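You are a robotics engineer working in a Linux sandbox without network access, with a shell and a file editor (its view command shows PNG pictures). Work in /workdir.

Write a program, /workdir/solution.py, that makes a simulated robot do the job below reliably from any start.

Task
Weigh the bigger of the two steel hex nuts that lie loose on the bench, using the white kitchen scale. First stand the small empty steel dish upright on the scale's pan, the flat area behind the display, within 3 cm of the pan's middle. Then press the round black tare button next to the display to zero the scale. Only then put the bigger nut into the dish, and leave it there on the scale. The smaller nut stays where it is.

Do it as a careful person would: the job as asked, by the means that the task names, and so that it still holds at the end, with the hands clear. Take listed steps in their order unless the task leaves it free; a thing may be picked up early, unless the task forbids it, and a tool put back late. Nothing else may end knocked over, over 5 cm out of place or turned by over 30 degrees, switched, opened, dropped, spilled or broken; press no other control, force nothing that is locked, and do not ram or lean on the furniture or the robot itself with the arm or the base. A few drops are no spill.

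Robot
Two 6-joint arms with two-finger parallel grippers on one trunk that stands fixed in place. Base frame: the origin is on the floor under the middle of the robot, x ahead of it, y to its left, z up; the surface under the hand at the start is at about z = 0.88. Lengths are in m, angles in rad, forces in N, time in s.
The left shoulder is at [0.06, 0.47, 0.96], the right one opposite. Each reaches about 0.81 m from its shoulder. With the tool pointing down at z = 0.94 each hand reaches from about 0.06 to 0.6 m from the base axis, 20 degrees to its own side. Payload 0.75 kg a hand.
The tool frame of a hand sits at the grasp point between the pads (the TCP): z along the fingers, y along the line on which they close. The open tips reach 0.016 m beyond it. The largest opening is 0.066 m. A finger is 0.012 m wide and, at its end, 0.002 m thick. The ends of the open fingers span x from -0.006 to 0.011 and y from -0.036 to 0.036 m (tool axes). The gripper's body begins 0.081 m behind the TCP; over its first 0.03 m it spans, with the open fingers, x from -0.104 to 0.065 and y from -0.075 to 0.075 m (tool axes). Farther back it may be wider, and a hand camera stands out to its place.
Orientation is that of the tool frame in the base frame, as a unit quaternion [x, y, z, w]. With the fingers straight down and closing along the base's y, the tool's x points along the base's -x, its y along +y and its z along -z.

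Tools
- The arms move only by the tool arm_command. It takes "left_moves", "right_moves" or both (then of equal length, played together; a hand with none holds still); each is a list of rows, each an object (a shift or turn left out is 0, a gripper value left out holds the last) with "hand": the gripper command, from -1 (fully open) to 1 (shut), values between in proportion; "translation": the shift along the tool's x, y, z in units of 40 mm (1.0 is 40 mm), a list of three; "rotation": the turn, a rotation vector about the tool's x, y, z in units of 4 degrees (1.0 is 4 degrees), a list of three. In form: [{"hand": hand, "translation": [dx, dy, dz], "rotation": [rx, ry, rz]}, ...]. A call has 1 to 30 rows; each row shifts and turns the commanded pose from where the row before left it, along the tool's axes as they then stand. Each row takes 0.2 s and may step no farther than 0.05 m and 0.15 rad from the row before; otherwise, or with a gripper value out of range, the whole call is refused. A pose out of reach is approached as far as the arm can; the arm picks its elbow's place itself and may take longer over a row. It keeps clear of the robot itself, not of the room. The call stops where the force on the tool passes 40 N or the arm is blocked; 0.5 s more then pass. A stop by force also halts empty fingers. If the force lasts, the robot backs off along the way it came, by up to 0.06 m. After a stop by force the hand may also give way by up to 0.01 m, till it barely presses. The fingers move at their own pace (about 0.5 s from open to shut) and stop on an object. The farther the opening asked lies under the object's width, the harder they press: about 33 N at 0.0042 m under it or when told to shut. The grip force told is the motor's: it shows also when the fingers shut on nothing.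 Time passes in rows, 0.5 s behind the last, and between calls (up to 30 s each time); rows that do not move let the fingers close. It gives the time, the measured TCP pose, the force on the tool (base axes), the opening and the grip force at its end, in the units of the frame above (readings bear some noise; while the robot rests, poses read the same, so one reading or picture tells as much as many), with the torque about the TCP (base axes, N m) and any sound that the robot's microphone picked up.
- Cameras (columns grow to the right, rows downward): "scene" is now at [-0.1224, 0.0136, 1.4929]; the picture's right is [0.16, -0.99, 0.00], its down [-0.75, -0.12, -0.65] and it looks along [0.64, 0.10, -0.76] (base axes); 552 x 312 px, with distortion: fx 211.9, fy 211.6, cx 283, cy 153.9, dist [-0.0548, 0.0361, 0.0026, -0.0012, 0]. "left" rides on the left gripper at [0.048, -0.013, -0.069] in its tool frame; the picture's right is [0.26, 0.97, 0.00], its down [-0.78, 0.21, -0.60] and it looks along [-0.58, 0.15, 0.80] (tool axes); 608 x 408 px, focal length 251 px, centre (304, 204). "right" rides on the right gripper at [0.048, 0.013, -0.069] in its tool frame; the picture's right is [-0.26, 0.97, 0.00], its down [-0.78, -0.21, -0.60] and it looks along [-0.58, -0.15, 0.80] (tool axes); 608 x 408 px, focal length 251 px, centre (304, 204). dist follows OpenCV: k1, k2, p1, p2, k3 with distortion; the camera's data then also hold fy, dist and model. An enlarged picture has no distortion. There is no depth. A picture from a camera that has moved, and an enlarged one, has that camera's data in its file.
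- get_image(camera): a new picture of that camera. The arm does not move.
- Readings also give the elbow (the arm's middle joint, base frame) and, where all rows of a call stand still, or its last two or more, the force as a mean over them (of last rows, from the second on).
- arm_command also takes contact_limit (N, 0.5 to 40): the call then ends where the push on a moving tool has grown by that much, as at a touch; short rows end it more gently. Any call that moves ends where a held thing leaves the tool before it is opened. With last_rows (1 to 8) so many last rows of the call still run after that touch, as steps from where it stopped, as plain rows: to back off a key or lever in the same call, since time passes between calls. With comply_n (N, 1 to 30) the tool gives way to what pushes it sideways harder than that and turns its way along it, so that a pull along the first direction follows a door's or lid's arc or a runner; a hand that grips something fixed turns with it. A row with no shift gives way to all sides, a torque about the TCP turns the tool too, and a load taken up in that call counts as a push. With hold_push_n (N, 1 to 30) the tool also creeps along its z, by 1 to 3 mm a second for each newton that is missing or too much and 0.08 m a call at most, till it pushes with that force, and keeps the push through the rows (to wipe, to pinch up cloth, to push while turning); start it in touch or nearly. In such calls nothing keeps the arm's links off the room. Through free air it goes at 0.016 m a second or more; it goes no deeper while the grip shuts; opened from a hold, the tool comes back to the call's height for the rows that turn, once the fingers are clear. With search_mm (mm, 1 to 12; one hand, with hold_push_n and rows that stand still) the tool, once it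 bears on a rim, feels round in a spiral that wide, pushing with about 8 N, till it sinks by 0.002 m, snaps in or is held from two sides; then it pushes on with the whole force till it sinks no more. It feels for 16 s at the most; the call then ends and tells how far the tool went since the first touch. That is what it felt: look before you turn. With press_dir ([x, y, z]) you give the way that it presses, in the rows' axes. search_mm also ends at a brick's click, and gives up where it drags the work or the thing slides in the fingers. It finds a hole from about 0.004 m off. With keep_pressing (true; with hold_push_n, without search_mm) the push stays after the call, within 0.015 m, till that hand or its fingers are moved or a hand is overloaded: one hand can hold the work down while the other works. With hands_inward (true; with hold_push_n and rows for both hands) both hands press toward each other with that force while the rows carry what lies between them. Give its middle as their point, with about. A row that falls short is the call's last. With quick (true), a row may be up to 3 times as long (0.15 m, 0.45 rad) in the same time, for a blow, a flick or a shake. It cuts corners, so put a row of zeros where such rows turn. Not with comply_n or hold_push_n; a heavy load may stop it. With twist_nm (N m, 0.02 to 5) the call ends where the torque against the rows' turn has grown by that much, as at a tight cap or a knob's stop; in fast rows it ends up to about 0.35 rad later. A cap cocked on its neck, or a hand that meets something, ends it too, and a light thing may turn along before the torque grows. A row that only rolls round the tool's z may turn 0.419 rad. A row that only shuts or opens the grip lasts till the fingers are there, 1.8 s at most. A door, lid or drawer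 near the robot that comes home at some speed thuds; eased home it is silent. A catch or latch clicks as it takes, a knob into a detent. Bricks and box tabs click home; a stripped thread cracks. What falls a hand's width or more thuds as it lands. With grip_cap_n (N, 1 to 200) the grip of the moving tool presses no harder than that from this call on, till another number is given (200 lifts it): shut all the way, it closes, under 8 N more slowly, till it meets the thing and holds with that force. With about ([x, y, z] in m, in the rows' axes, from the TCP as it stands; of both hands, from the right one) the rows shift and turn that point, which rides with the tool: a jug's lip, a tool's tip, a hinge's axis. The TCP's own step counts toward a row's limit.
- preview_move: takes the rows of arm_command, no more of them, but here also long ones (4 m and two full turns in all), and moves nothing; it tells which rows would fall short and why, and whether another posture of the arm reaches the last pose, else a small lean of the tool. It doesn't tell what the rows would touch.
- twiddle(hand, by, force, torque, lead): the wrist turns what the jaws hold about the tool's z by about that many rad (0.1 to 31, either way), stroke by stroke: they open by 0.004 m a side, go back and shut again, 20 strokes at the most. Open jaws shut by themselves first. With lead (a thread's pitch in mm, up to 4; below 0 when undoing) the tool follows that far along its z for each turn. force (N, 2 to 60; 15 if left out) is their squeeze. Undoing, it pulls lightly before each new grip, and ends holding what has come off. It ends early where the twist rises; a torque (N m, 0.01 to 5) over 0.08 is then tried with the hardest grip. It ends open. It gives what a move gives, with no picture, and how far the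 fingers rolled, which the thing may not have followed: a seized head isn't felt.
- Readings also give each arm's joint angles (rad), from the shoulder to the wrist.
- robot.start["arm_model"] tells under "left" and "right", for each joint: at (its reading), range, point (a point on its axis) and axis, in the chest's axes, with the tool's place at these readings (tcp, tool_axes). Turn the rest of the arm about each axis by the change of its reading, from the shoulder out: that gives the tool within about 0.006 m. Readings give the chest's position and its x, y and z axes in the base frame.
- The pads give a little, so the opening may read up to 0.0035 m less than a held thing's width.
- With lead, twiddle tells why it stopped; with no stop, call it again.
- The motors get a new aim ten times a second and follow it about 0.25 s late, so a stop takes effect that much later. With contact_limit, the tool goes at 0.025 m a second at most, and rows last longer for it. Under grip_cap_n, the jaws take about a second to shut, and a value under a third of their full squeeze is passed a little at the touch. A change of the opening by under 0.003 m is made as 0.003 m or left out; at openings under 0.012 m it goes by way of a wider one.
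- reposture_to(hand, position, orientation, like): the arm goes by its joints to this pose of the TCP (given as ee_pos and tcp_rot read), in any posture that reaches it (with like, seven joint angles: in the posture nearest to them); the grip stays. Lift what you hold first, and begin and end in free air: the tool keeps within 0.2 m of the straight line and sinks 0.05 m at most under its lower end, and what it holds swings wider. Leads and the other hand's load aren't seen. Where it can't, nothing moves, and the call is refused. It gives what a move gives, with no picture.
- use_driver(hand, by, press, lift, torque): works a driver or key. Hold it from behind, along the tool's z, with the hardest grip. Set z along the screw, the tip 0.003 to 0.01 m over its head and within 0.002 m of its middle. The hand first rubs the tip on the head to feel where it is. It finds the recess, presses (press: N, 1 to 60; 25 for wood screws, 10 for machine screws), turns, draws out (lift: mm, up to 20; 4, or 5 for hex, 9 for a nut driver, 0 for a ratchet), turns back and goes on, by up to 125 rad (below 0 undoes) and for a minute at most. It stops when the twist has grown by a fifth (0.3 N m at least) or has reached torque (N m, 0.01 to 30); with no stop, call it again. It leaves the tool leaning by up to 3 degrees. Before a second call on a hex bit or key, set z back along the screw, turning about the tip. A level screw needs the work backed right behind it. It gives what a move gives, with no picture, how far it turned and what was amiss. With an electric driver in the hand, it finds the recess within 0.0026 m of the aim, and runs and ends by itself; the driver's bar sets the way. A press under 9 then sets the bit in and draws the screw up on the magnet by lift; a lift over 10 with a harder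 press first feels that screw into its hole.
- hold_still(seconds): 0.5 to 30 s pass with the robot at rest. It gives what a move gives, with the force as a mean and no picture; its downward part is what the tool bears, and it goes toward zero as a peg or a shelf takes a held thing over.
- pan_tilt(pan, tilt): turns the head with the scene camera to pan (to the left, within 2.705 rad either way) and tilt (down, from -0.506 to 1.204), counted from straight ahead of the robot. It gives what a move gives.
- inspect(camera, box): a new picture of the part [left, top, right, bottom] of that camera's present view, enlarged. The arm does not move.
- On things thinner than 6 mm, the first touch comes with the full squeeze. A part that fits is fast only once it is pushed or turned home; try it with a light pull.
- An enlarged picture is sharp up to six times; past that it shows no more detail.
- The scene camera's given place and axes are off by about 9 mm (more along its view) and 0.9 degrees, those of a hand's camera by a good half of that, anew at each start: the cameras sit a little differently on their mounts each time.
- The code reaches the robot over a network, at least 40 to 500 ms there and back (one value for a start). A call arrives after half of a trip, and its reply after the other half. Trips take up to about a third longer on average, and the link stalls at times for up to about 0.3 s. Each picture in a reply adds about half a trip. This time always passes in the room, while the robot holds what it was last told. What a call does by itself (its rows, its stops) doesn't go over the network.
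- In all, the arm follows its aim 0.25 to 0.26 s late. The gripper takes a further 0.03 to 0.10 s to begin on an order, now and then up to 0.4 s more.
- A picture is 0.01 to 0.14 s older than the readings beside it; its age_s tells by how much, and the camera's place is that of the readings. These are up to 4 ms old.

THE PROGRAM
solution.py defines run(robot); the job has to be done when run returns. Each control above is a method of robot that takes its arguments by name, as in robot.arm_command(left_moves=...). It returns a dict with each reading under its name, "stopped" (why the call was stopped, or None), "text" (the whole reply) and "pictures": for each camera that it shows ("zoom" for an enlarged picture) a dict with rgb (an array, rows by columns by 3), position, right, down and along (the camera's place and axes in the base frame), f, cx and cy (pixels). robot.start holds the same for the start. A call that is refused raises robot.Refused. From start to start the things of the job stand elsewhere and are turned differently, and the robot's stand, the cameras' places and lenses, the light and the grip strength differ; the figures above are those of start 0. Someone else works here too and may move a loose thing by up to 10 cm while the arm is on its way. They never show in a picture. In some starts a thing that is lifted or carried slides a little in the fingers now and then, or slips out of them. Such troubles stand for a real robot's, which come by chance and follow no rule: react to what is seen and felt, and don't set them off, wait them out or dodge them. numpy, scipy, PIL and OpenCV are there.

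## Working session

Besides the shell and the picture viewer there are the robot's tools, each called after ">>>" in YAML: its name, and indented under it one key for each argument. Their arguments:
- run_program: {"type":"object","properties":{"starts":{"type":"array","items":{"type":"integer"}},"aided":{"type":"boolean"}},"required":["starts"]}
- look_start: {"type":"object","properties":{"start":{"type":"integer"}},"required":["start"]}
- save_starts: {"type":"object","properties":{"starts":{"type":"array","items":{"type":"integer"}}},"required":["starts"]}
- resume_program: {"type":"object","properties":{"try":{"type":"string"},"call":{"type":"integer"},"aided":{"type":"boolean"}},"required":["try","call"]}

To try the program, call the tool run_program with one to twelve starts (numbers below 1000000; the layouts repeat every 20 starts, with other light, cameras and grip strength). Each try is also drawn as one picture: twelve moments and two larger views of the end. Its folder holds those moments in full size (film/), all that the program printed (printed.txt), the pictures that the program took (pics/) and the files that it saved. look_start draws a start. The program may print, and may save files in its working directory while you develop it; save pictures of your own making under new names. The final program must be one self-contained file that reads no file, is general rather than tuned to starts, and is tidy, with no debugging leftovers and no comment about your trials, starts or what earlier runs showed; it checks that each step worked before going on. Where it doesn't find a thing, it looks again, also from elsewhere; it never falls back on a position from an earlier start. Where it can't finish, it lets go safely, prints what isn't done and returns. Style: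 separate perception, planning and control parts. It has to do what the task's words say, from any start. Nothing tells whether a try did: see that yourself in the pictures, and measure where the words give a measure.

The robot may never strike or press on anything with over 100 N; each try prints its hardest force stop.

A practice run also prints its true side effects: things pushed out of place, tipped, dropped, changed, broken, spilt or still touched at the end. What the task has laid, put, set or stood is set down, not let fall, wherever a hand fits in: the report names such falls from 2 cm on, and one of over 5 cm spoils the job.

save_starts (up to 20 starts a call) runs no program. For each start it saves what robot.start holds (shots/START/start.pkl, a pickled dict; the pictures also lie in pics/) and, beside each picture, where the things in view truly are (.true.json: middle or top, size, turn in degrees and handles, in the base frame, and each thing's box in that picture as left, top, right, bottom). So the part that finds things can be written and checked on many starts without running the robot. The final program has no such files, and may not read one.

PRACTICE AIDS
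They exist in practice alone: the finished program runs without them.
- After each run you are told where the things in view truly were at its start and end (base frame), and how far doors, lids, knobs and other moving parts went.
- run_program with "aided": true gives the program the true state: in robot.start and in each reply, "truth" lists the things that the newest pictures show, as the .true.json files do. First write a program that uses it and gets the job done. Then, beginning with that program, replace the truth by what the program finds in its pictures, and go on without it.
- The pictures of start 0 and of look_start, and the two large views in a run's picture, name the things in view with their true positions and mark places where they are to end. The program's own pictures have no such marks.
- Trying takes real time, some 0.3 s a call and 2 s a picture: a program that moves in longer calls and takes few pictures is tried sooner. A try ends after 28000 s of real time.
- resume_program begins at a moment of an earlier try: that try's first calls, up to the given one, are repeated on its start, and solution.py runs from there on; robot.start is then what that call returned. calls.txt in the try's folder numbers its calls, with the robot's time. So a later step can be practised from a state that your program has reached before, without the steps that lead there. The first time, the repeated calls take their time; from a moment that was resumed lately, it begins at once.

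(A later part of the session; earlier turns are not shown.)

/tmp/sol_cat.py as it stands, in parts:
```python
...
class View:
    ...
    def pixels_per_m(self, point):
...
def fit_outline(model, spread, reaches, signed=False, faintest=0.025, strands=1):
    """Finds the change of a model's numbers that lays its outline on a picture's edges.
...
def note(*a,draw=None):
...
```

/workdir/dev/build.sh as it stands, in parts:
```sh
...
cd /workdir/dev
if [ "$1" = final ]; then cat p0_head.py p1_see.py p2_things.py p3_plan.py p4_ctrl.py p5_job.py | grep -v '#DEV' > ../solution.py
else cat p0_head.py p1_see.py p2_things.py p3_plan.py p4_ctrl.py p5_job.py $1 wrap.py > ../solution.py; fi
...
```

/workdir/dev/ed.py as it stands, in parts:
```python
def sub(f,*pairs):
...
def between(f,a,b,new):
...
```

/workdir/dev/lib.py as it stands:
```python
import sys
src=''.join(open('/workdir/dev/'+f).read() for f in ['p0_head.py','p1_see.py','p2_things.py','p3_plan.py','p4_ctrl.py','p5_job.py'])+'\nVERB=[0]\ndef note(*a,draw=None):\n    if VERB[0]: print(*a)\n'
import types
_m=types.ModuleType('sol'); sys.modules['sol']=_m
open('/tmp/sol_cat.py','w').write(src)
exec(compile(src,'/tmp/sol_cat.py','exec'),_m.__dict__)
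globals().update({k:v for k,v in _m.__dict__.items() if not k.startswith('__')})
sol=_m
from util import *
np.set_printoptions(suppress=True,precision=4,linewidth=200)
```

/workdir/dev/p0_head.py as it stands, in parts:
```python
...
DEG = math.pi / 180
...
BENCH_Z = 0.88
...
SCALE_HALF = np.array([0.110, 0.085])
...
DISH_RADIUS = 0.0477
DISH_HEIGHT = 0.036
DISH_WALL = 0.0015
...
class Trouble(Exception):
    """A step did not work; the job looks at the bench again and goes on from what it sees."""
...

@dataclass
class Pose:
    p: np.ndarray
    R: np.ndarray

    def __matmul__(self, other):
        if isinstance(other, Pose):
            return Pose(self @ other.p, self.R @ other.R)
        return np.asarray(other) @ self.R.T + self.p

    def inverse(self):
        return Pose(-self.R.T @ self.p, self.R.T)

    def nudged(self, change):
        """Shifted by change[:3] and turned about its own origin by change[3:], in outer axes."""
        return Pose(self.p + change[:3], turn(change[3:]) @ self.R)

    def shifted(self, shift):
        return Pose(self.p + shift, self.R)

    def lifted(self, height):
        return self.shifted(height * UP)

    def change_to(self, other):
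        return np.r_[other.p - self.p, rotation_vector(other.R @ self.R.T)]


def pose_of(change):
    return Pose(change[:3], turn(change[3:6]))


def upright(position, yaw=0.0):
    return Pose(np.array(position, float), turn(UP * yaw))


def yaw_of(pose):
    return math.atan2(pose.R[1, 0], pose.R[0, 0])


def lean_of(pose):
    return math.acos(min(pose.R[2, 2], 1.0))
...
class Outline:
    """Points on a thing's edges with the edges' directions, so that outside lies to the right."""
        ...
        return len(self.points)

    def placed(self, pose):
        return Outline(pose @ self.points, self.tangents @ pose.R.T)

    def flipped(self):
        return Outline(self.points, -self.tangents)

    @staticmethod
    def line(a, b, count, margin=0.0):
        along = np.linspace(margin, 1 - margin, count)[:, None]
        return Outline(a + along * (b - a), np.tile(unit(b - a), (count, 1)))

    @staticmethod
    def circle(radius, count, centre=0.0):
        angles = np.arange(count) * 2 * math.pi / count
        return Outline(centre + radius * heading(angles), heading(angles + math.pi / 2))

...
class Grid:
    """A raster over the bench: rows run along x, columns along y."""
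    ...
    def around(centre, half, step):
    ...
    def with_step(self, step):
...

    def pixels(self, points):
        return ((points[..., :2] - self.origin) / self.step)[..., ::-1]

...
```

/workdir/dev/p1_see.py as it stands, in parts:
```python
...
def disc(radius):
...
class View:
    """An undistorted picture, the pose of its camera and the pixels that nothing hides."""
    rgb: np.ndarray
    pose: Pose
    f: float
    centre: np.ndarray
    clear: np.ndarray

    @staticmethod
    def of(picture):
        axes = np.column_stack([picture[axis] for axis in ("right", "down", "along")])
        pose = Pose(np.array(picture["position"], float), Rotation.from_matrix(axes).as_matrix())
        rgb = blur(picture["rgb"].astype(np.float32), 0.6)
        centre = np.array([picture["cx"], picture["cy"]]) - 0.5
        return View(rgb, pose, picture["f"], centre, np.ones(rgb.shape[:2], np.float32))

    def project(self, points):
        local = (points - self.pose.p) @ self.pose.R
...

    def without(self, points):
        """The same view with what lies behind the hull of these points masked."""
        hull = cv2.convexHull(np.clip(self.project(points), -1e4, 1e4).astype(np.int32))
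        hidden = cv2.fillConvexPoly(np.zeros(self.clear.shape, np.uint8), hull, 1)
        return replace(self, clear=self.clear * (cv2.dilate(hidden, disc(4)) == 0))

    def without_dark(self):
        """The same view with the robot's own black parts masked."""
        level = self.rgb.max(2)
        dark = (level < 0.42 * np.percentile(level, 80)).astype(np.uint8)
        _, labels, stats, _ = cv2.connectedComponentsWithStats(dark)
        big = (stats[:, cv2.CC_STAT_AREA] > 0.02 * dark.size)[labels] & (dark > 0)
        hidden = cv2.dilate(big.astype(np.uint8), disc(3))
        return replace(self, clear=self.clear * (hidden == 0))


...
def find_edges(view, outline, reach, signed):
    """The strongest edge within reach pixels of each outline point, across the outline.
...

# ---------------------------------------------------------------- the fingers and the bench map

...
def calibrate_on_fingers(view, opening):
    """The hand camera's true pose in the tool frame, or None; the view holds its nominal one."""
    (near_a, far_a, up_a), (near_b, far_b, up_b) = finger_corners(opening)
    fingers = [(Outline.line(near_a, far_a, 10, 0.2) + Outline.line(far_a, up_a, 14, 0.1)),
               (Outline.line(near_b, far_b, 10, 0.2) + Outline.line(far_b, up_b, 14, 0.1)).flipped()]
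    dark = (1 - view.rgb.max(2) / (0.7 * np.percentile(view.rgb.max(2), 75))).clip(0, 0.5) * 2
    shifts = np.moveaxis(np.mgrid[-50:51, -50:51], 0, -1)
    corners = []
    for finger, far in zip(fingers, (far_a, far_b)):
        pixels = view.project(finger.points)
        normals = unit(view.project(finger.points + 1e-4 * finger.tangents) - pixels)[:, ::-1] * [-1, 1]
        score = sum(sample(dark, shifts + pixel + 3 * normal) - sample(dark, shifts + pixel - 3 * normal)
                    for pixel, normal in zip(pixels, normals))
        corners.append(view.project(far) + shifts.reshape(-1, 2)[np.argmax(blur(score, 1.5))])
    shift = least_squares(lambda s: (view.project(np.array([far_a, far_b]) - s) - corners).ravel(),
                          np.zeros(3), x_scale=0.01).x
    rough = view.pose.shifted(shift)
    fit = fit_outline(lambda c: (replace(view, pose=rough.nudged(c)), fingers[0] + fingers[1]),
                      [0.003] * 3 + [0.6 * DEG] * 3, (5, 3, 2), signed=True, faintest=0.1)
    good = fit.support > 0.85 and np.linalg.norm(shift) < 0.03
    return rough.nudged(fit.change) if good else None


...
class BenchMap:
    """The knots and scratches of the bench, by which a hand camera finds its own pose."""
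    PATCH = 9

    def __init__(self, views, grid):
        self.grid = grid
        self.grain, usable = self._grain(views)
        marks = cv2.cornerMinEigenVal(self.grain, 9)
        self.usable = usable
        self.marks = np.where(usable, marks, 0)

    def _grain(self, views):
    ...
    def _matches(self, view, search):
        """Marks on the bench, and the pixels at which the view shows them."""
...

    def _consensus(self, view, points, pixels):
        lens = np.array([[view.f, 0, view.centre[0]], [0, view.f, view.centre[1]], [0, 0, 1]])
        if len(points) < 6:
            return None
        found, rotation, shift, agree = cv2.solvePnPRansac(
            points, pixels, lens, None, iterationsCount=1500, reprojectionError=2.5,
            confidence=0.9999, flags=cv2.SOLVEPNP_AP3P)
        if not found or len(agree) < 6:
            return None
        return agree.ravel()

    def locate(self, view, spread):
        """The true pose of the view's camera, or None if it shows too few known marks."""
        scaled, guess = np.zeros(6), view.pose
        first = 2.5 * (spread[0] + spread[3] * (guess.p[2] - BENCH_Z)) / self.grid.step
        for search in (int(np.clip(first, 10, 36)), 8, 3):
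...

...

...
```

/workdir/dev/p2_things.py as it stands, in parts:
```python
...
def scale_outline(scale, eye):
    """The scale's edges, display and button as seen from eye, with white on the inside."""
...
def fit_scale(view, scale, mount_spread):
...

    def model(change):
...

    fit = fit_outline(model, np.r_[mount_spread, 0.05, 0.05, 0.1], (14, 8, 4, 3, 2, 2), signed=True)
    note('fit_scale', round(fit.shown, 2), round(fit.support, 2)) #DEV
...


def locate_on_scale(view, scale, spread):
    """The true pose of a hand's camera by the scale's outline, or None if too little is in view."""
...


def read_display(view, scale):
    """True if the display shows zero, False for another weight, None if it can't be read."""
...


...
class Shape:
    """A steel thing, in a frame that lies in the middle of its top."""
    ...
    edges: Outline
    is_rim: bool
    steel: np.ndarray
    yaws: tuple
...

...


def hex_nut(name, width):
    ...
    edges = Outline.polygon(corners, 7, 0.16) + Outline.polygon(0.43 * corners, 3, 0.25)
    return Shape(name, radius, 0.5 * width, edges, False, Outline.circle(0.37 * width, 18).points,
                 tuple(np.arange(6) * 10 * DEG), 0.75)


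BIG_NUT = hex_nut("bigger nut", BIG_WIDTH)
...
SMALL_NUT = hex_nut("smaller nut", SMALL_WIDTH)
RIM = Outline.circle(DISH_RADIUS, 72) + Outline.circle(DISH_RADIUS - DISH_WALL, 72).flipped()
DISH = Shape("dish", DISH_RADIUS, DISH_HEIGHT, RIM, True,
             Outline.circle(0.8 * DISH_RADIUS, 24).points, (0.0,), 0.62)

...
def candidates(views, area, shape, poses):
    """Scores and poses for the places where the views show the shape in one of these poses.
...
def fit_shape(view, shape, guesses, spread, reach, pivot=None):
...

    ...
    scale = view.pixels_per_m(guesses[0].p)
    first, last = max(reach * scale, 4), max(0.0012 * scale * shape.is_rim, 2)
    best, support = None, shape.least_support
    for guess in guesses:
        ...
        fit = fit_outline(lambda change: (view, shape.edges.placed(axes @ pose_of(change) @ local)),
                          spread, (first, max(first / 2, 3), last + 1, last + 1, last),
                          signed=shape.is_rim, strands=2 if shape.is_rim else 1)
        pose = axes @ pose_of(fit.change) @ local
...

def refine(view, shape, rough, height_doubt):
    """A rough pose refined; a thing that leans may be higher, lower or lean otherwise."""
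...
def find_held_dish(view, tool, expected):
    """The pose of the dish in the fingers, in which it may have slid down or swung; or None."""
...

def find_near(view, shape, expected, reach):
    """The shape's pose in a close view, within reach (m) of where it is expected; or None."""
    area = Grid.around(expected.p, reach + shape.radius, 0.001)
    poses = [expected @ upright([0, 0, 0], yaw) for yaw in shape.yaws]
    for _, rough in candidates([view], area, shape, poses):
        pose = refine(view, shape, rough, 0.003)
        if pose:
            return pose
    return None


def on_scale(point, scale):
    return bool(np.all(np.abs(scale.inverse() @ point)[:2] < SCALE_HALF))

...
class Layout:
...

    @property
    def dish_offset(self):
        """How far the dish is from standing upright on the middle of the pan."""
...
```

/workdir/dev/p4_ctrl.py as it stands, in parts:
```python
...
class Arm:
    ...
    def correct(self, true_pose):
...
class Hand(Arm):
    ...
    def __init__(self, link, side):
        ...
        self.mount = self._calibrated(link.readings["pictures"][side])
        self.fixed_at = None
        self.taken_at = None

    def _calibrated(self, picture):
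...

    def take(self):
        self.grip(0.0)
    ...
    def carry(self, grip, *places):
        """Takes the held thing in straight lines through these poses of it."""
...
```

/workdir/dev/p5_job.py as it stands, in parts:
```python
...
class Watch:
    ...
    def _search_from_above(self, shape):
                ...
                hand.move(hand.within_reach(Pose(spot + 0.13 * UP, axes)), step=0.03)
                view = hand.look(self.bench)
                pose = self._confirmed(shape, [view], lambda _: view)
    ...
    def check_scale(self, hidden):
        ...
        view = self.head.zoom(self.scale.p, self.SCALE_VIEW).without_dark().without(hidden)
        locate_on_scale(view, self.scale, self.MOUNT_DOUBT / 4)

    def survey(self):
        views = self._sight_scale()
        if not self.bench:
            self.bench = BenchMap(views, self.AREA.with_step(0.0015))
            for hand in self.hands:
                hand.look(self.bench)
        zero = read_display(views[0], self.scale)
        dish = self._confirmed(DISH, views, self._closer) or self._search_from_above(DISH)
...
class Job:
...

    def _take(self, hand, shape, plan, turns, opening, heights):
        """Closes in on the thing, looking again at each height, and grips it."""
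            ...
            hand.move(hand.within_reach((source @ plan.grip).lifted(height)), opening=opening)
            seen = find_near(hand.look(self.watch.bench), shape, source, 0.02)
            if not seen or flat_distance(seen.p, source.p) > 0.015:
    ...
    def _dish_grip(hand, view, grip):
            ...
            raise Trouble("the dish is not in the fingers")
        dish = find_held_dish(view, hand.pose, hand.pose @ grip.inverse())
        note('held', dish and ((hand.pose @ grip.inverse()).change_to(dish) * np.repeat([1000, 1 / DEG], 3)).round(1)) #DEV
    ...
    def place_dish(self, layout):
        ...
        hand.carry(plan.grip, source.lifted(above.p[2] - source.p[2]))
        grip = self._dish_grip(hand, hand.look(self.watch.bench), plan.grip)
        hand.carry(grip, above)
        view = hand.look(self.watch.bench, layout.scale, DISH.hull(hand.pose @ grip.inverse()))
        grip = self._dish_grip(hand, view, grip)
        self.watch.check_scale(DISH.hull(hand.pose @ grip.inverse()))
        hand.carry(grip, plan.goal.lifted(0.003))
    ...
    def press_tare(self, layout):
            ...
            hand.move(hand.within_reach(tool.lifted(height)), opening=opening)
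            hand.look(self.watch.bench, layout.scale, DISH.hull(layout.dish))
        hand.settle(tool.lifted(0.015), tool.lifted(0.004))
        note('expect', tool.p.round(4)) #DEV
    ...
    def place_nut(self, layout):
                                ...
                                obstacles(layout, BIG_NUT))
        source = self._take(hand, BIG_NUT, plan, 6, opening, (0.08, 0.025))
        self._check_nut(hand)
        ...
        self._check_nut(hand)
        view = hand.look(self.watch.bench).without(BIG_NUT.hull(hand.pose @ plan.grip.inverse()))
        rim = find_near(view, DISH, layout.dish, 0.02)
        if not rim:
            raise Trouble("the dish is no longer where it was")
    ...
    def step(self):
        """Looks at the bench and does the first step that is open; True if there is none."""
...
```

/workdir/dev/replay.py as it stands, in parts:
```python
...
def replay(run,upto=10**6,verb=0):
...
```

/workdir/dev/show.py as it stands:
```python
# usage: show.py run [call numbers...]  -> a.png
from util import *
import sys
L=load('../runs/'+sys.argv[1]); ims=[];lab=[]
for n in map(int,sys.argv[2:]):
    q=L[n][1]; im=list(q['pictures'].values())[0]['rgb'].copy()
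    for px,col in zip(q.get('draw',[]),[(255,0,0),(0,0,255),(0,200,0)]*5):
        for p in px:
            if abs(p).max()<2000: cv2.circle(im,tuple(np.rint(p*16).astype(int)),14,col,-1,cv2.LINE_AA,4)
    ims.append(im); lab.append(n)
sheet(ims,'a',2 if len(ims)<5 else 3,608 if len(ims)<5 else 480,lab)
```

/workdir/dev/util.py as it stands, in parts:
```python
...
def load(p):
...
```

View /workdir/dev/b.png

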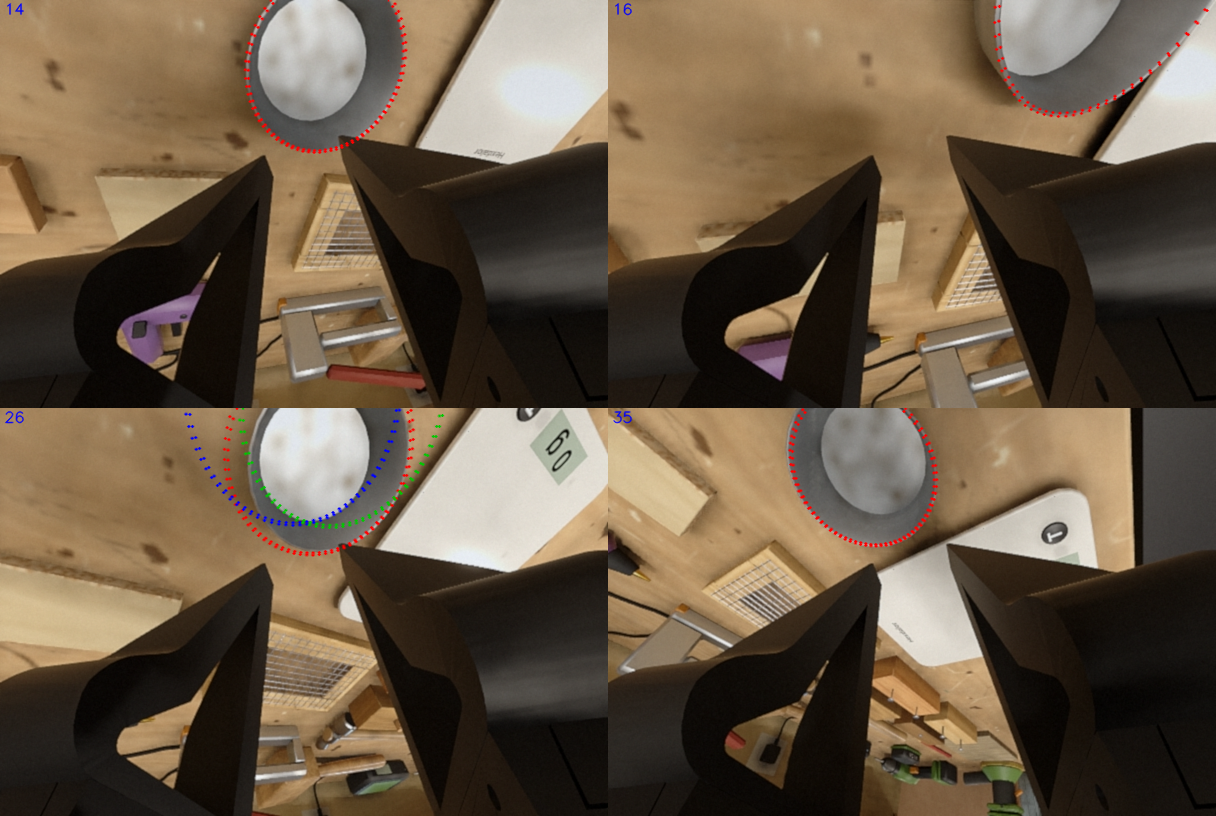

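View /workdir/dev/a.png

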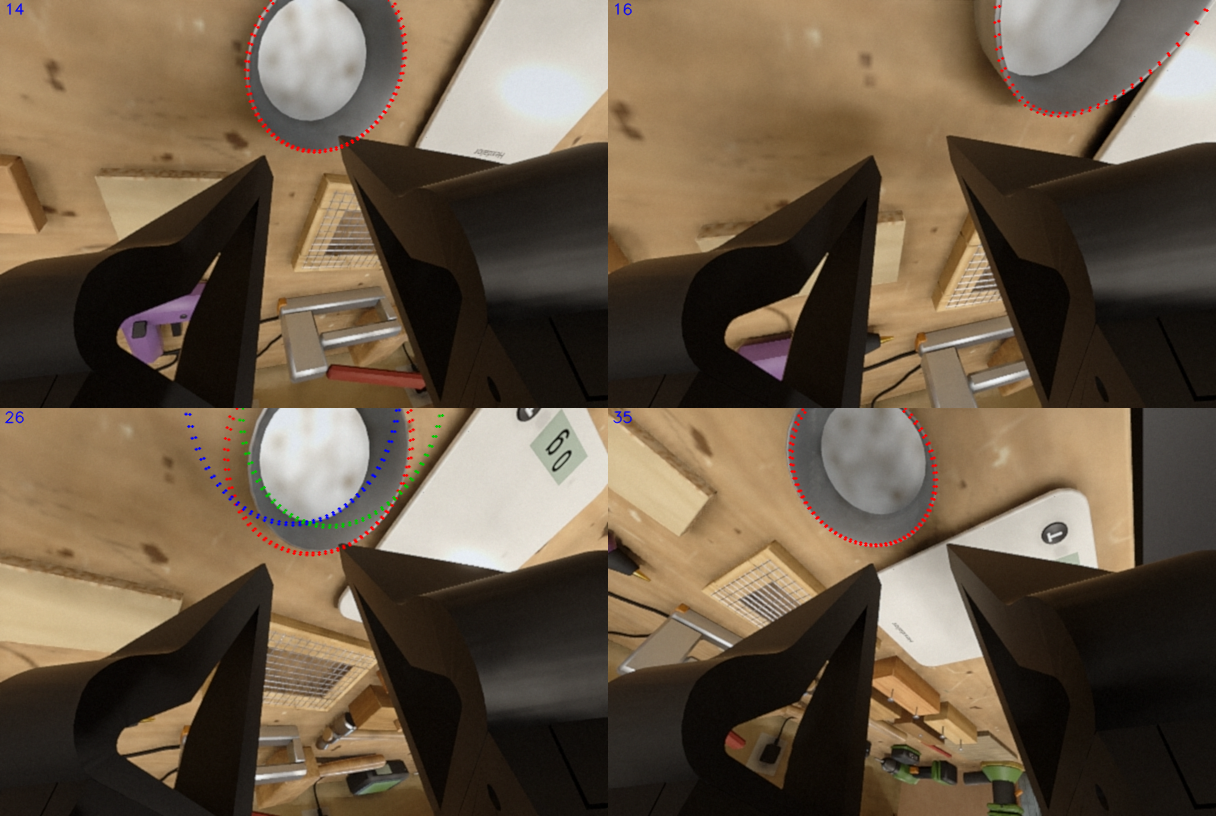

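```bash
cd /workdir/dev && awk -F'[[ ]' '$2>=66 && $2<=73 || $2>=91 && $2<=96 || $2>=115 && $2<=122' ../runs/015_start10/notes.txt | grep -v "likely\|fit bigger\|LAYOUT" | cut -c1-150; python - <<'E'
from util import *
L=load('../runs/015_start10'); print([n for n in range(66,123) if L[n][1]['call']=='get_image'])
E
```

```text
[66 108s] move left [0.401  0.327  0.8978] miss [-0.3 -0.9  1.7 -0.2 -0.1  0.2] F [1.6, -1.6, 6.6] w 0.0427 0.654 None
[67 109s] move left [0.401  0.327  0.8978] miss [-0.5  0.5 -0.6 -0.1  0.3  0.3] F [-0.1, -0.5, 5.1] w 0.0427 0.653 None
[68 111s] grip 0.0 0.0288 31.4
[69 116s] move left [0.3701 0.1363 0.9309] miss [ 1.7 -0.4 -1.1  0.2  0.2  0.2] F [-10.8, 12.1, -2.9] w 0.0288 0.804 None
[70 116s] locate 14 18 [0.5 0.6 0.7] [0.2  0.25 0.13] [-0.2 -0.3 -0.1  0.1  0.1 -0. ] True
[70 116s] fix [-2.9 -2.7 -1.4  0.2  0.3 -0. ]
[70 116s] on_scale 0.2 0.96 [-0.  -0.9  0.2] [-0.2  -0.05 -0.18]
[70 116s] fix [-0.  -1.3  0.4 -0.2 -0.1 -0.2]
[71 119s] move left [0.3562 0.0474 0.9649] miss [-0.4  1.9  1.3 -0.1 -0.2 -0.1] F [-13.8, 19.7, -7.2] w 0.0288 0.907 None
[72 119s] locate 17 23 [0.7 0.8 0.4] [0.18 0.21 0.07] [-0.1  0.2  0.3  0.1  0.5 -0.1] True
[72 119s] fix [-1.2  0.9  1.   0.1  0.6 -0.1]
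[72 119s] fit dish 0.75 0.31 True [ 0.8 -1.2  0.5] [-0. -0.  0.]
[72 119s] TROUBLE the dish is no longer where it was
[91 158s] move left [0.4054 0.3298 0.8979] miss [ 0.2 -0.2  0.2  0.1  0.2  0.1] F [-0.8, 1.2, -9.9] w 0.0429 0.661 None
[92 159s] grip 0.0 0.0288 31.1
[93 164s] move left [0.3711 0.1361 0.9312] miss [-0.  -1.1  1.5 -0.1 -0.3 -0. ] F [-12.1, 13.9, -3.9] w 0.0288 0.803 None
[94 164s] locate 14 17 [0.5 0.6 0.8] [0.22 0.27 0.11] [-0.4  0.   0.2 -0.4  0.1 -0.2] True
[94 164s] fix [-4.9 -1.3  2.2 -1.   0.3 -0.4]
[94 164s] on_scale 0.2 0.96 [-0.4 -1.3 -0.1] [ 0.18  0.25 -0.01]
[94 164s] fix [-0.7 -1.  -0.5  0.2  0.3 -0. ]
[95 168s] move left [0.3559 0.0474 0.9652] miss [-3.3  2.4 -1.3  0.1  0.   0. ] F [-14.2, 19.6, -6.6] w 0.0288 0.909 None
[96 168s] locate 18 27 [0.6 0.9 0.4] [0.2  0.2  0.08] [ 0.6 -0.7 -0.   0.9  0.7  0. ] True
[96 168s] fix [ 1.6 -1.7 -1.5  1.1  0.8  0.1]
[96 168s] fit dish 0.74 0.55 True [ 0.9 -1.3  2. ] [-0. -0. -0.]
[96 168s] TROUBLE the dish is no longer where it was
[115 207s] grip 0.0 0.0288 31.0
[116 211s] move left [0.3741 0.1355 0.9313] miss [ 1.3  2.5 -0.3 -0.2  0.8 -0. ] F [-12.6, 13.2, -3.0] w 0.0288 0.806 None
[117 211s] locate 14 18 [0.6 0.7 1.1] [0.26 0.34 0.13] [-0.3  0.   0.3 -0.4  0.3 -0.1] True
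[117 211s] fix [-4.1 -1.3  3.1 -1.2  0.9 -0.3]
[117 211s] on_scale 0.2 0.96 [-0.4 -0.7 -0.3] [ 0.22  0.19 -0.22]
[117 211s] fix [-0.8 -0.6 -0.6  0.2  0.2 -0.2]
[118 215s] move left [0.3559 0.0474 0.9653] miss [-1.1 -0.5 -1.1  0.3 -0.1 -0.1] F [-14.1, 20.6, -5.9] w 0.0288 0.913 None
[119 215s] locate 18 23 [0.6 0.9 0.3] [0.18 0.19 0.08] [-0.2 -0.9 -0.2  0.8 -0.3  0.2] True
[119 215s] fix [-0.5 -2.8 -1.3  1.1 -0.4  0.2]
[119 215s] fit dish 0.68 0.9 True [ 1.1 -1.8  0.8] [ 0. -0.  0.]
[120 218s] move left [0.3546 0.0462 0.9231] miss [ 0.9  0.9  0.  -0.1  0.   0. ] F [2.4, -3.6, 6.2] w 0.0288 0.883 None
[120 218s] expect [0.3546 0.0462 0.9201]
[121 220s] push 2.5 [ 0.5 -1.  -3.8 -0.2 -0.2  0. ] [0.356  0.0462 0.9193] F [-4.8, 6.4, 1.7] None
[122 222s] grip 0.0368 0.0368 0.0
[122 222s] released [0.3563 0.0465 0.9193]
[70, 72, 86, 88, 94, 96, 110, 112, 117, 119]
```

```bash
cd /workdir/dev && python show.py 015_start10 72 96
```

```text
(no output)
```

View /workdir/dev/a.png

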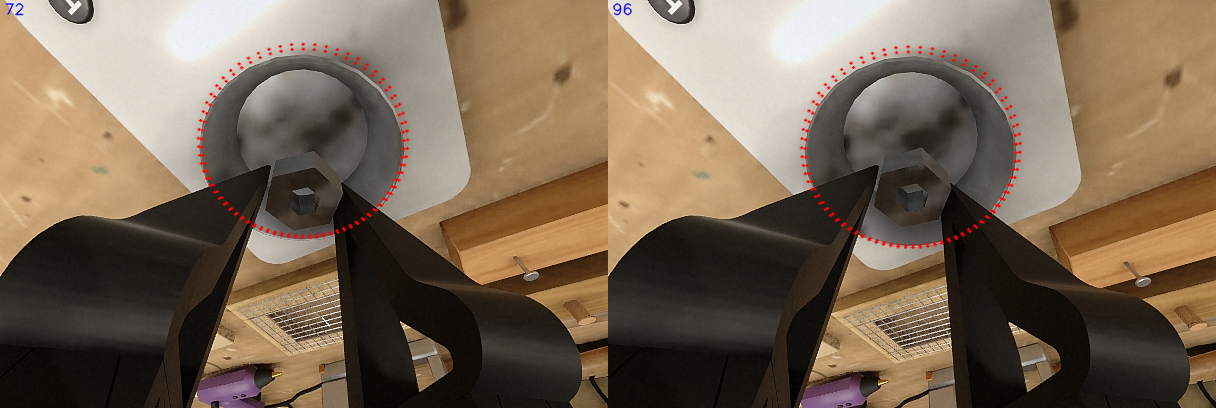

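```bash
cd /workdir/dev && cat > collect.py <<'E'
from replay import *
import replay as R, glob, sys, io, contextlib
data=[]; looks=[]
for d in sorted(glob.glob('../runs/015_*')+glob.glob('../runs/014_*')):
    run=d.split('/')[-1]
    orig=sol.fit_shape
    def spy(view,shape,guesses,spread,reach,pivot=None):
        r=orig(view,shape,guesses,spread,reach,pivot)
        if shape is DISH: data.append((run,replace(view,rgb=view.rgb.astype(np.float16),clear=view.clear.astype(np.uint8)),guesses,spread,reach,pivot,r))
        return r
    sol.fit_shape=spy
    with contextlib.redirect_stdout(io.StringIO()) as o: job,V=replay(run)
    sol.fit_shape=orig
    print(run,len(data),[l for l in o.getvalue().split('\n') if 'diverg' in l])
pickle.dump(data,open('/tmp/dishfits.pkl','wb'))
E
time python collect.py
cat > t22.py <<'E'
from replay import *
data=pickle.load(open('/tmp/dishfits.pkl','rb'))
mid=Outline.circle(DISH_RADIUS-DISH_WALL/2,72)
def run(view,guesses,spread,reach,pivot,edges,signed,strands,tol):
    scale=view.pixels_per_m(guesses[0].p); first,last=max(reach*scale,4),max(tol*scale,2); best=None
    for g in guesses:
        axes=pivot or g; local=axes.inverse()@g
        f=fit_outline(lambda c:(view,edges.placed(axes@pose_of(c)@local)),spread,(first,max(first/2,3,last),last+1,last+1,last),signed=signed,strands=strands)
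        if best is None or f.support>best[0]+.03: best=(f.support,axes@pose_of(f.change)@local)
    return best
for i,(r,v,gs,sp,re,pv,res) in enumerate(data):
    v=replace(v,rgb=v.rgb.astype(np.float32),clear=v.clear.astype(np.float32))
    out=[run(v,gs,sp,re,pv,*a) for a in ((RIM,True,2,.0012),(RIM,False,2,.0012),(mid,False,1,.0024))]
    kind='held' if pv else 'head' if v.f>400 else 'hand'
    if min(o[0] for o in out)<.8 or max(np.linalg.norm(o[1].p-out[0][1].p) for o in out)>.002:
        print(i,r,kind,gs[0].p.round(3),' | '.join(f'{s:.2f} {((p.p-gs[0].p)*1000).round(1)}' for s,p in out))
print(len(data))
E
python t22.py
```

```text
014_start0 1 ['diverged at 13 inspect arm_command']
014_start1 10 ['diverged at 58 arm_command get_image']
014_start2 22 []
014_start4 25 ['diverged at 20 arm_command get_image']
015_start10 40 []
015_start11 51 []
015_start3 60 []
015_start5 70 []
015_start6 80 []
015_start7 89 []
015_start8 107 []
015_start9 116 []
0 014_start0 head [ 0.427 -0.222  0.916] 0.72 [-0.3  0.9  0.1] | 0.89 [0.7 0.1 0.1] | 0.86 [0.6 0.6 0. ]
5 014_start1 held [0.342 0.067 0.949] 1.00 [ 0.7  1.1 -2.5] | 1.00 [ 0.4 -0.3 -0.2] | 0.91 [ 0.7 -0.   0.1]
9 014_start1 hand [0.294 0.089 0.935] 0.80 [ 0.1 -0.2  1.7] | 0.90 [ 0.7 -0.1  0.1] | 0.95 [ 1.  -0.4  0.9]
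12 014_start2 hand [ 0.346 -0.219  0.915] 0.23 [ 0.3 -1.5  0.9] | 0.33 [ 0.  -1.3  1.3] | 0.36 [ 1.6 -1.5  0.3]
20 014_start2 hand [0.349 0.057 0.934] 0.79 [-1.4  1.2  0.7] | 0.96 [-0.2  1.2 -0.5] | 0.90 [-0.9  1.  -0.5]
23 014_start4 hand [ 0.405 -0.103  0.916] 0.98 [-1.3  2.   0.5] | 1.00 [-1.7  2.2  1.1] | 1.00 [-3.6  3.3  2.4]
28 015_start10 hand [ 0.378 -0.277  0.916] 1.00 [-0.3  1.2 -0.7] | 0.92 [-1.2 -0.3  0.7] | 0.98 [-0.5  0.5 -1.1]
34 015_start10 hand [0.35  0.055 0.934] 0.31 [ 0.8 -1.3  0.5] | 0.65 [ 1.6 -2.1  0.4] | 1.00 [ 2.5 -3.2 -0. ]
36 015_start10 hand [0.349 0.054 0.934] 0.55 [ 0.9 -1.2  2.1] | 0.67 [ 1.7 -1.7 -0.2] | 1.00 [ 2.7 -2.8 -0.4]
53 015_start3 hand [ 0.362 -0.188  0.915] 0.98 [ 1.1  1.9 -0.3] | 0.86 [-0.6  0.3  0.6] | 1.00 [ 0.3  1.2 -0.3]
63 015_start5 held [ 0.462 -0.163  0.95 ] 1.00 [ 3.8 -1.4  1. ] | 0.82 [1.7 0.5 0.6] | 0.80 [ 2.7 -0.3  2. ]
68 015_start5 hand [0.455 0.022 0.934] 0.73 [-1.2  0.3  1.1] | 0.92 [-0.3  0.  -1.1] | 0.84 [-0.2 -0.3 -0.1]
73 015_start6 held [ 0.299 -0.138  0.952] 1.00 [ 1.6  0.7 -3.1] | 0.96 [ 0.7 -0.  -1.2] | 1.00 [ 0.3  0.1 -1.8]
87 015_start7 hand [0.413 0.054 0.934] 0.69 [-0.6  1.2  0.5] | 0.78 [-0.5  1.   0.3] | 0.90 [ 0.1  1.1 -0.6]
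93 015_start8 hand [ 0.339 -0.149  0.916] 0.36 [1.2 2.5 0.3] | 0.52 [ 0.1  1.9 -0.2] | 0.43 [ 0.9  1.9 -1.6]
94 015_start8 hand [ 0.33  -0.166  0.916] 0.28 [-0.7 -0.8 -0.7] | 0.41 [-1.1 -0.7 -0.4] | 0.37 [-1.7  0.2 -0.3]
95 015_start8 hand [ 0.32  -0.149  0.916] 0.36 [-0.4  1.1  1.8] | 0.51 [-0.3  1.2  2. ] | 0.45 [0.2 2.1 1.4]
97 015_start8 hand [ 0.341 -0.128  0.916] 0.40 [-1.7 -2.4  0.9] | 0.75 [-0.5 -0.6 -0.2] | 0.71 [-1.1 -1.   1.7]
102 015_start8 held [0.343 0.029 0.952] 0.92 [ 0.7  0.4 -0.8] | 0.97 [-0.2  0.5  0.8] | 0.92 [-0.   0.4  1.1]
105 015_start8 hand [0.341 0.032 0.934] 0.68 [ 0.5 -0.2  1.3] | 0.88 [ 0.4 -1.3  0. ] | 0.90 [ 1.1 -0.9 -0.1]
116
real	1m34.140s
user	1m35.253s
sys	0m1.632s
```

```bash
cd /workdir/dev && cp p?_*.py old/ && cat > e3.py <<'E'
from ed import *
between('p1_see.py','@dataclass\nclass Fit:','# ---------------------------------------------------------------- the fingers','''@dataclass
class Fit:
    """A fitted change with its covariance; shown is the share of the outline that is in view,
    and support the share of that which lies on edges."""
    change: np.ndarray
    covariance: np.ndarray
    shown: float
    support: float


def variances(spread):
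    return np.diag(np.square(spread))


def fit_outline(model, covariance, reaches, signed=False, faintest=0.025):
    """Finds the change of a model's numbers that lays its outline on a picture's edges.

    model(change) gives the view and the outline; covariance says how far the numbers may be off.
    """
    spread = np.linalg.cholesky(covariance)
    scaled, identity = np.zeros(len(spread)), np.eye(len(spread))

    def misses(values):
        view, outline = model(spread @ values)
        return np.sum((view.project(outline.points) - found) * normals, 1)

    for reach in reaches:
        found, normals, contrast = find_edges(*model(spread @ scaled), reach, signed)
        usable = contrast > faintest
        for tolerance in np.array([0.6, 0.3, 0.2]) * reach:
            miss = misses(scaled)
            slopes = np.column_stack([(misses(scaled + 0.01 * axis) - miss) / 0.01
                                      for axis in identity])
            weights = usable / (1 + (miss / tolerance) ** 2) ** 2 / max(tolerance, 1.0) ** 2
            left = np.linalg.inv(slopes.T @ (weights[:, None] * slopes) + identity)
            scaled = scaled - left @ (slopes.T @ (weights * miss) + scaled)
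    on_edge = usable & (np.abs(misses(scaled)) < 0.5 * reaches[-1])
    shown = contrast > 0
    return Fit(spread @ scaled, spread @ left @ spread.T, shown.mean(),
               on_edge.sum() / max(shown.sum(), 1))


''')
sub('p1_see.py','''    """An undistorted picture, the pose of its camera and the pixels that nothing hides."""
''','''    """An undistorted picture and its camera; clear marks the pixels that nothing hides, and
    doubt is the covariance of the camera's pose."""
''',
'''    clear: np.ndarray

''','''    clear: np.ndarray
    doubt: np.ndarray = None

''',
'[0.003] * 3 + [0.6 * DEG] * 3, (5, 3, 2), signed=True, faintest=0.1)','variances([0.003] * 3 + [0.6 * DEG] * 3), (5, 3, 2), signed=True, faintest=0.1)',
'''        marks = cv2.cornerMinEigenVal(self.grain, 9)
        self.usable = usable
        self.marks = np.where(usable, marks, 0)
''','',
'self.grain, usable = self._grain(views)','self.grain, self.usable = self._grain(views)')
between('p1_see.py','    def locate(self, view, spread):',None,'''    def locate(self, view):
        """The view with its camera's pose corrected, or None if it shows too few known marks."""
        spread, guess, scaled = np.linalg.cholesky(view.doubt), view.pose, np.zeros(6)
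        shift, tilt = np.sqrt(np.diag(view.doubt)).reshape(2, 3).max(1)
        first = 3.5 * (shift + tilt * (guess.p[2] - BENCH_Z)) / self.grid.step
        for search in (int(np.clip(first, 10, 36)), 8, 3):
            points, pixels = self._consensus(view, *self._matches(view, search))
            if len(points) < self.FEWEST:
                return None

            def misses(values):
                trial = replace(view, pose=guess.nudged(spread @ values))
                return np.r_[(trial.project(points) - pixels).ravel() / 1.2, values]

            fit = least_squares(misses, scaled, loss="soft_l1", f_scale=1.5)
            scaled = fit.x
            view = replace(view, pose=guess.nudged(spread @ scaled))
        doubt = spread @ np.linalg.inv(fit.jac.T @ fit.jac) @ spread.T
        note('locate', len(points), (np.sqrt(np.diag(doubt)) * np.repeat([1000, 1 / DEG], 3)).round(1), scaled.round(1)) #DEV
        return replace(view, doubt=doubt) if np.abs(scaled).max() < 4 else None
''')
between('p1_see.py','    def _consensus(','    def locate(','''    def _consensus(self, view, points, pixels):
        """Those of the matches that agree on one pose of the camera."""
        if len(points) < self.FEWEST:
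            return points, pixels
        lens = np.array([[view.f, 0, view.centre[0]], [0, view.f, view.centre[1]], [0, 0, 1]])
        found, _, _, agree = cv2.solvePnPRansac(
            points, pixels, lens, None, iterationsCount=1500, reprojectionError=2.5,
            confidence=0.9999, flags=cv2.SOLVEPNP_AP3P)
        agree = agree.ravel() if found else []
        return points[agree], pixels[agree]

''')
sub('p1_see.py','    PATCH = 9\n','    PATCH, FEWEST = 9, 7\n')
sub('p2_things.py','fit_outline(model, np.r_[mount_spread, 0.05, 0.05, 0.1], (14, 8, 4, 3, 2, 2), signed=True)','''fit_outline(model, variances(np.r_[mount_spread, 0.05, 0.05, 0.1]),
                      (14, 8, 4, 3, 2, 2), signed=True)''',
'''    is_rim: bool
''','''    edge_width: float
''',
'edges, False, Outline','edges, 0.0, Outline',
'''RIM = Outline.circle(DISH_RADIUS, 72) + Outline.circle(DISH_RADIUS - DISH_WALL, 72).flipped()
DISH = Shape("dish", DISH_RADIUS, DISH_HEIGHT, RIM, True,
''','''DISH = Shape("dish", DISH_RADIUS, DISH_HEIGHT, Outline.circle(DISH_RADIUS - DISH_WALL / 2, 96), 0.0024,
''',
'(0.0,), 0.62)','(0.0,), 0.66)',
'''    first, last = max(reach * scale, 4), max(0.0012 * scale * shape.is_rim, 2)
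''','''    first, last = max(reach * scale, 4), max(shape.edge_width * scale, 2)
    reaches = (first, max(first / 2, last + 1), last + 1, last + 1, last)
''',
'''                          spread, (first, max(first / 2, 3), last + 1, last + 1, last),
                          signed=shape.is_rim, strands=2 if shape.is_rim else 1)''','''                          variances(spread), reaches)''')
between('p2_things.py','def locate_on_scale(','def read_display','''def locate_on_scale(view, scale):
    """The view with its camera's pose corrected by the scale's outline, or None if it isn't there."""
    outline = scale_outline(scale, view.pose.p)
    fit = fit_outline(lambda change: (replace(view, pose=view.pose.nudged(change)), outline),
                      view.doubt, (14, 8, 4, 3, 3), signed=True)
    note('on_scale', round(fit.shown, 2), round(fit.support, 2), (fit.change[:3] * 1000).round(1), (fit.change[3:] / DEG).round(2)) #DEV
    if fit.shown < 0.06 or fit.support < 0.6:
        return None
    return replace(view, pose=view.pose.nudged(fit.change), doubt=fit.covariance)


''')
between('p2_things.py','def find_near(','def on_scale(','''def find_near(view, shape, expected, reach):
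    """The shape's pose in a close view, within reach (m) of where it is expected; or None."""
    area = Grid.around(expected.p, reach + shape.radius, 0.001)
    for rise in (0, 0.006, -0.006):
        poses = [expected.lifted(rise) @ upright([0, 0, 0], yaw) for yaw in shape.yaws]
        for _, rough in candidates([view], area, shape, poses):
            pose = refine(view, shape, rough, 0.003)
            if pose:
                return pose
    return None


''')
between('p4_ctrl.py','    @property\n    def doubt(self):','    def take(self):','''    def _doubt(self):
        """The covariance of the believed pose, which grows with the way from the last fix."""
        change = self.fixed_at.change_to(self.read_pose)
        way = min(np.linalg.norm(change[:3]) / 0.5 + np.linalg.norm(change[3:]) / 2, 1.0)
        return self.doubt + variances(np.repeat([0.001 + 0.006 * way, (0.3 + 1.4 * way) * DEG], 3))

    def look(self, bench, scale, *hidden):
        """The hand's view; the bench's marks and the scale in it correct the believed pose.

        Each of hidden holds points on a thing that is in the way.
        """
        picture = self.link.picture(self.side)
        self.mount = self.mount or self._calibrated(picture)
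        if not self.mount:
            raise Trouble(f"the {self.side} camera does not show the fingertips")
        view = replace(View.of(picture), pose=self.pose @ self.mount, doubt=self._doubt()).without_dark()
        free = view.without(*hidden)
        on_bench = bench.locate(free)
        on_both = locate_on_scale(on_bench or free, scale)
        self.sees_scale = bool(on_both)
        fixed = on_both or on_bench
        if fixed:
            before = self.pose #DEV
            self.correct(fixed.pose @ self.mount.inverse())
            self.fixed_at, self.doubt = self.read_pose, fixed.doubt
            note('fix', (before.change_to(self.pose) * np.repeat([1000, 1 / DEG], 3)).round(1)) #DEV
        return replace(view, pose=self.pose @ self.mount)

''')
sub('p4_ctrl.py','''        self.fixed_at = None
''','''        self.fixed_at, self.doubt = self.read_pose, variances([0.016] * 3 + [4 * DEG] * 3)
        self.sees_scale = False
''')
between('p1_see.py','    def without(self, points):','    def without_dark','''    def without(self, *things):
        """The same view with what lies behind these things masked; each is given by points."""
        hidden = np.zeros(self.clear.shape, np.uint8)
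        for points in things:
            hull = cv2.convexHull(np.clip(self.project(points), -1e4, 1e4).astype(np.int32))
            cv2.fillConvexPoly(hidden, hull, 1)
        return replace(self, clear=self.clear * (cv2.dilate(hidden, disc(4)) == 0))

''')
sub('p5_job.py','view = hand.look(self.bench)','view = self.look(hand)',
'''        locate_on_scale(view, self.scale, self.MOUNT_DOUBT / 4)
''','''        if not locate_on_scale(replace(view, doubt=variances(self.MOUNT_DOUBT / 4)), self.scale):
            raise Trouble("the scale is no longer where it was")

    def look(self, hand, *hidden):
        return hand.look(self.bench, self.scale, *hidden)
''',
'''        if not self.bench:
            self.bench = BenchMap(views, self.AREA.with_step(0.0015))
            for hand in self.hands:
                hand.look(self.bench)
''','''        first = not self.bench
        self.bench = BenchMap(views, self.AREA.up_to(self.scale.p[0] + SCALE_HALF[0], 0.0015))
        for hand in self.hands if first else ():
            self.look(hand)
''',
'def _take(self, hand, shape, plan, turns, opening, heights):','def _take(self, hand, shape, plan, turns, opening, heights, *hidden):',
'seen = find_near(hand.look(self.watch.bench), shape, source, 0.02)','seen = find_near(self.watch.look(hand, shape.hull(source), *hidden), shape, source, 0.02)',
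'''    @staticmethod
    def _dish_grip(hand, view, grip):''','''    def _dish_grip(self, hand, grip):''',
'''        dish = find_held_dish(view,''','''        view = self.watch.look(hand, DISH.hull(hand.pose @ grip.inverse()))
        dish = find_held_dish(view,''',
'grip = self._dish_grip(hand, hand.look(self.watch.bench), plan.grip)','grip = self._dish_grip(hand, plan.grip)',
'''        view = hand.look(self.watch.bench, layout.scale, DISH.hull(hand.pose @ grip.inverse()))
        grip = self._dish_grip(hand, view, grip)
''','''        grip = self._dish_grip(hand, grip)
''',
'''            hand.look(self.watch.bench, layout.scale, DISH.hull(layout.dish))
        hand.settle''','''            self.watch.look(hand, DISH.hull(layout.dish))
            if not hand.sees_scale:
                raise Trouble("the scale is no longer where it was")
        hand.settle''',
'opening, (0.08, 0.025))','opening, (0.08, 0.025), DISH.hull(layout.dish))',
'''        hand.look(self.watch.bench, layout.scale, DISH.hull(layout.dish))
        hand.carry(plan.grip, gate''','''        self._look_past_nut(hand, plan.grip, layout.dish)
        hand.carry(plan.grip, gate''',
'''        view = hand.look(self.watch.bench).without(BIG_NUT.hull(hand.pose @ plan.grip.inverse()))
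        rim = find_near(view, DISH, layout.dish, 0.02)
''','''        rim = find_near(self._look_past_nut(hand, plan.grip, layout.dish), DISH, layout.dish, 0.02)
''',
'''    @staticmethod
    def _check_nut''','''    def _look_past_nut(self, hand, grip, dish):
        nut = BIG_NUT.hull(hand.pose @ grip.inverse())
        return self.watch.look(hand, nut, DISH.hull(dish)).without(nut)

    @staticmethod
    def _check_nut''')
sub('p0_head.py','''    def pixels(self, points):
        return ((points''','''    def up_to(self, x, step):
        """The part that lies nearer than x, with another step."""
        return Grid(self.origin, step, (int((x - self.origin[0]) / step), self.with_step(step).shape[1]))

    def pixels(self, points):
        return ((points''')
E
python e3.py && ./build.sh && cat > t23.py <<'E'
from replay import *
import sys
for r in sys.argv[1:]:
    print('==',r); replay(r,verb=1)
E
python t23.py 015_start8 015_start10 | grep -v "likely\|LAYOUT\|move\|plan\|fit_scale" | cut -c1-140
```

```text
1416 ../solution.py
== 015_start8
[9] locate 75 [2.9 1.6 0.8 0.2 0.5 0.1] [-0.7  1.  -0.   0.3 -0.   0.5]
[9] on_scale 0.17 1.0 [-0.2  0.5  0.1] [-0.08 -0.03 -0.02]
[9] fix [-11.7  20.5   0.2   1.1  -0.1   2.1]
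[10] locate 70 [3.1 2.6 1.3 0.4 0.5 0.1] [-0.3  1.2 -0.1 -0.7 -0.2 -0.3]
[10] on_scale 0.1 1.0 [-0.  -1.2  0.6] [0.19 0.02 0.05]
[10] fix [-3.7 14.1 -0.4 -2.5 -0.7 -1.1]
[11] fit dish 1.0 0.97 True [ 0.5 -0.7  0. ] [-0.2 -0.1 -1.5]
[12] fit bigger nut 1.0 1.0 True [ 0.1 -0.6  0.2] [-0.  -0.1 -4. ]
[14] locate 9 [3.2 0.8 1.1 0.2 1.  0.1] [-0.8  0.2 -0.8  0.  -0.1  0.8]
[14] on_scale 0.08 1.0 [ 1.2 -0.3  0.3] [ 0.09  0.36 -0.02]
[14] fix [-4.4  2.  -4.1  0.1  0.1  1.1]
[14] fit dish 0.71 0.99 True [-1.6 -0.8 -1. ] [0.1 0.1 0. ]
[14] seen [ 0.3823 -0.1651  0.9151] 28.5
[16] on_scale 0.08 0.82 [ 0.1 -0.4 -0.6] [-0.16  0.04 -0.02]
[16] fix [ 0.  -0.6 -0.7 -0.2  0.  -0. ]
[16] fit dish 0.42 0.88 True [-0.7 -0.6 -1. ] [0.  0.1 0.1]
Looking again: the dish is no longer where it was.
[16] TROUBLE the dish is no longer where it was
[23] fit dish 1.0 0.98 True [ 0.4  0.1 -0. ] [-0.2 -0.1  0.4]
[24] fit bigger nut 1.0 1.0 True [ 0.1 -0.5  0.2] [-0.  -0.1 -4. ]
[26] locate 13 [2.1 1.3 1.3 0.3 0.7 0.1] [-0.4  0.3  0.3  0.3 -0.5  0.1]
[26] on_scale 0.37 0.8 [-0.3 -0.6 -0.7] [ 0.18 -0.16 -0.05]
[26] fix [-1.2  0.7  0.9  0.3 -0.7 -0.1]
[26] fit dish 0.67 0.89 True [ 1.4  1.1 -0.6] [-0.   0.1 -1.1]
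[26] seen [ 0.3389 -0.134   0.9154] 44.2
diverged at 28 get_image inspect
== 015_start10
[9] locate 71 [2.8 1.9 0.9 0.3 0.5 0.1] [-0.4 -0.4  0.1 -0.3 -0.1 -0.3]
[9] on_scale 0.31 1.0 [ 0.6 -0.   0.4] [-0.    0.12 -0.06]
[9] fix [-4.9 -9.4  2.2 -1.  -0.1 -1.2]
[10] locate 83 [2.8 1.2 0.7 0.2 0.5 0.1] [-0.5 -0.3 -0.1 -0.3  0.  -0.3]
[10] on_scale 0.03 0.0 [-0. -0.  0.] [ 0. -0.  0.]
[10] fix [-9.2 -8.  -0.7 -1.3  0.  -1.1]
[11] fit dish 1.0 0.98 True [ 1.2 -0.1  0.1] [-0.3 -0.1  0.2]
[12] fit bigger nut 1.0 1.0 True [ 0.5 -0.2  0.2] [ 0.  -0.1  0.3]
[14] locate 25 [1.7 1.4 1.2 0.3 0.5 0.2] [ 0.2 -0.2 -0.3  0.2 -0.1  0.7]
[14] on_scale 0.08 1.0 [0.2 0.6 0.4] [-0.14  0.09 -0.03]
[14] fix [ 0.7  0.4 -1.   0.1 -0.   0.8]
[14] fit dish 0.67 1.0 True [-0.6 -0.7 -0.5] [ 0.  -0.1 -0. ]
[14] seen [ 0.3188 -0.2022  0.9156] 30.2
[16] locate 11 [1.8 1.  1.3 0.3 0.4 0.3] [-0.   0.5  0.  -0.1 -0.   0.7]
[16] on_scale 0.0 0.0 [0. 0. 0.] [0. 0. 0.]
[16] fix [-0.2  1.2  0.1 -0.  -0.   0.3]
Looking again: the dish is no longer where it was.
[16] TROUBLE the dish is no longer where it was
[23] fit dish 1.0 0.92 True [ 1.2 -0.6  0.1] [-0.2  0.2  0. ]
[24] fit bigger nut 1.0 1.0 True [ 0.5 -0.2  0.2] [ 0.  -0.1  0.2]
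[26] locate 20 [1.6 1.3 1.  0.3 0.5 0.1] [-1.2 -0.3  0.3 -0.5  0.2 -0.8]
[26] on_scale 0.2 0.5 [ 0.3 -0.   0. ] [-0.01  0.08  0.03]
[26] fix [-3.2 -1.8  0.5 -0.3 -0.1 -0.7]
[26] fit dish 0.68 0.97 True [-0.9  0.8 -0.3] [-0.   0.1  0.1]
[26] seen [ 0.3765 -0.2777  0.9159] 30.1
[28] locate 12 [1.4 1.  0.9 0.3 0.5 0.2] [-0.1  0.7 -0.  -0.  -0.4  0.5]
[28] on_scale 0.04 0.0 [ 0. -0. -0.] [ 0. -0.  0.]
[28] fix [-0.1  1.5  0.4 -0.1 -0.2  0.2]
[28] fit dish 0.59 1.0 True [ 1.3 -0.4 -0.2] [-0.1  0.1  0. ]
[28] seen [ 0.3769 -0.2767  0.9157] 30.1
[32] grip 0.0 0.0029 31.3
diverged at 33 arm_command get_image
```

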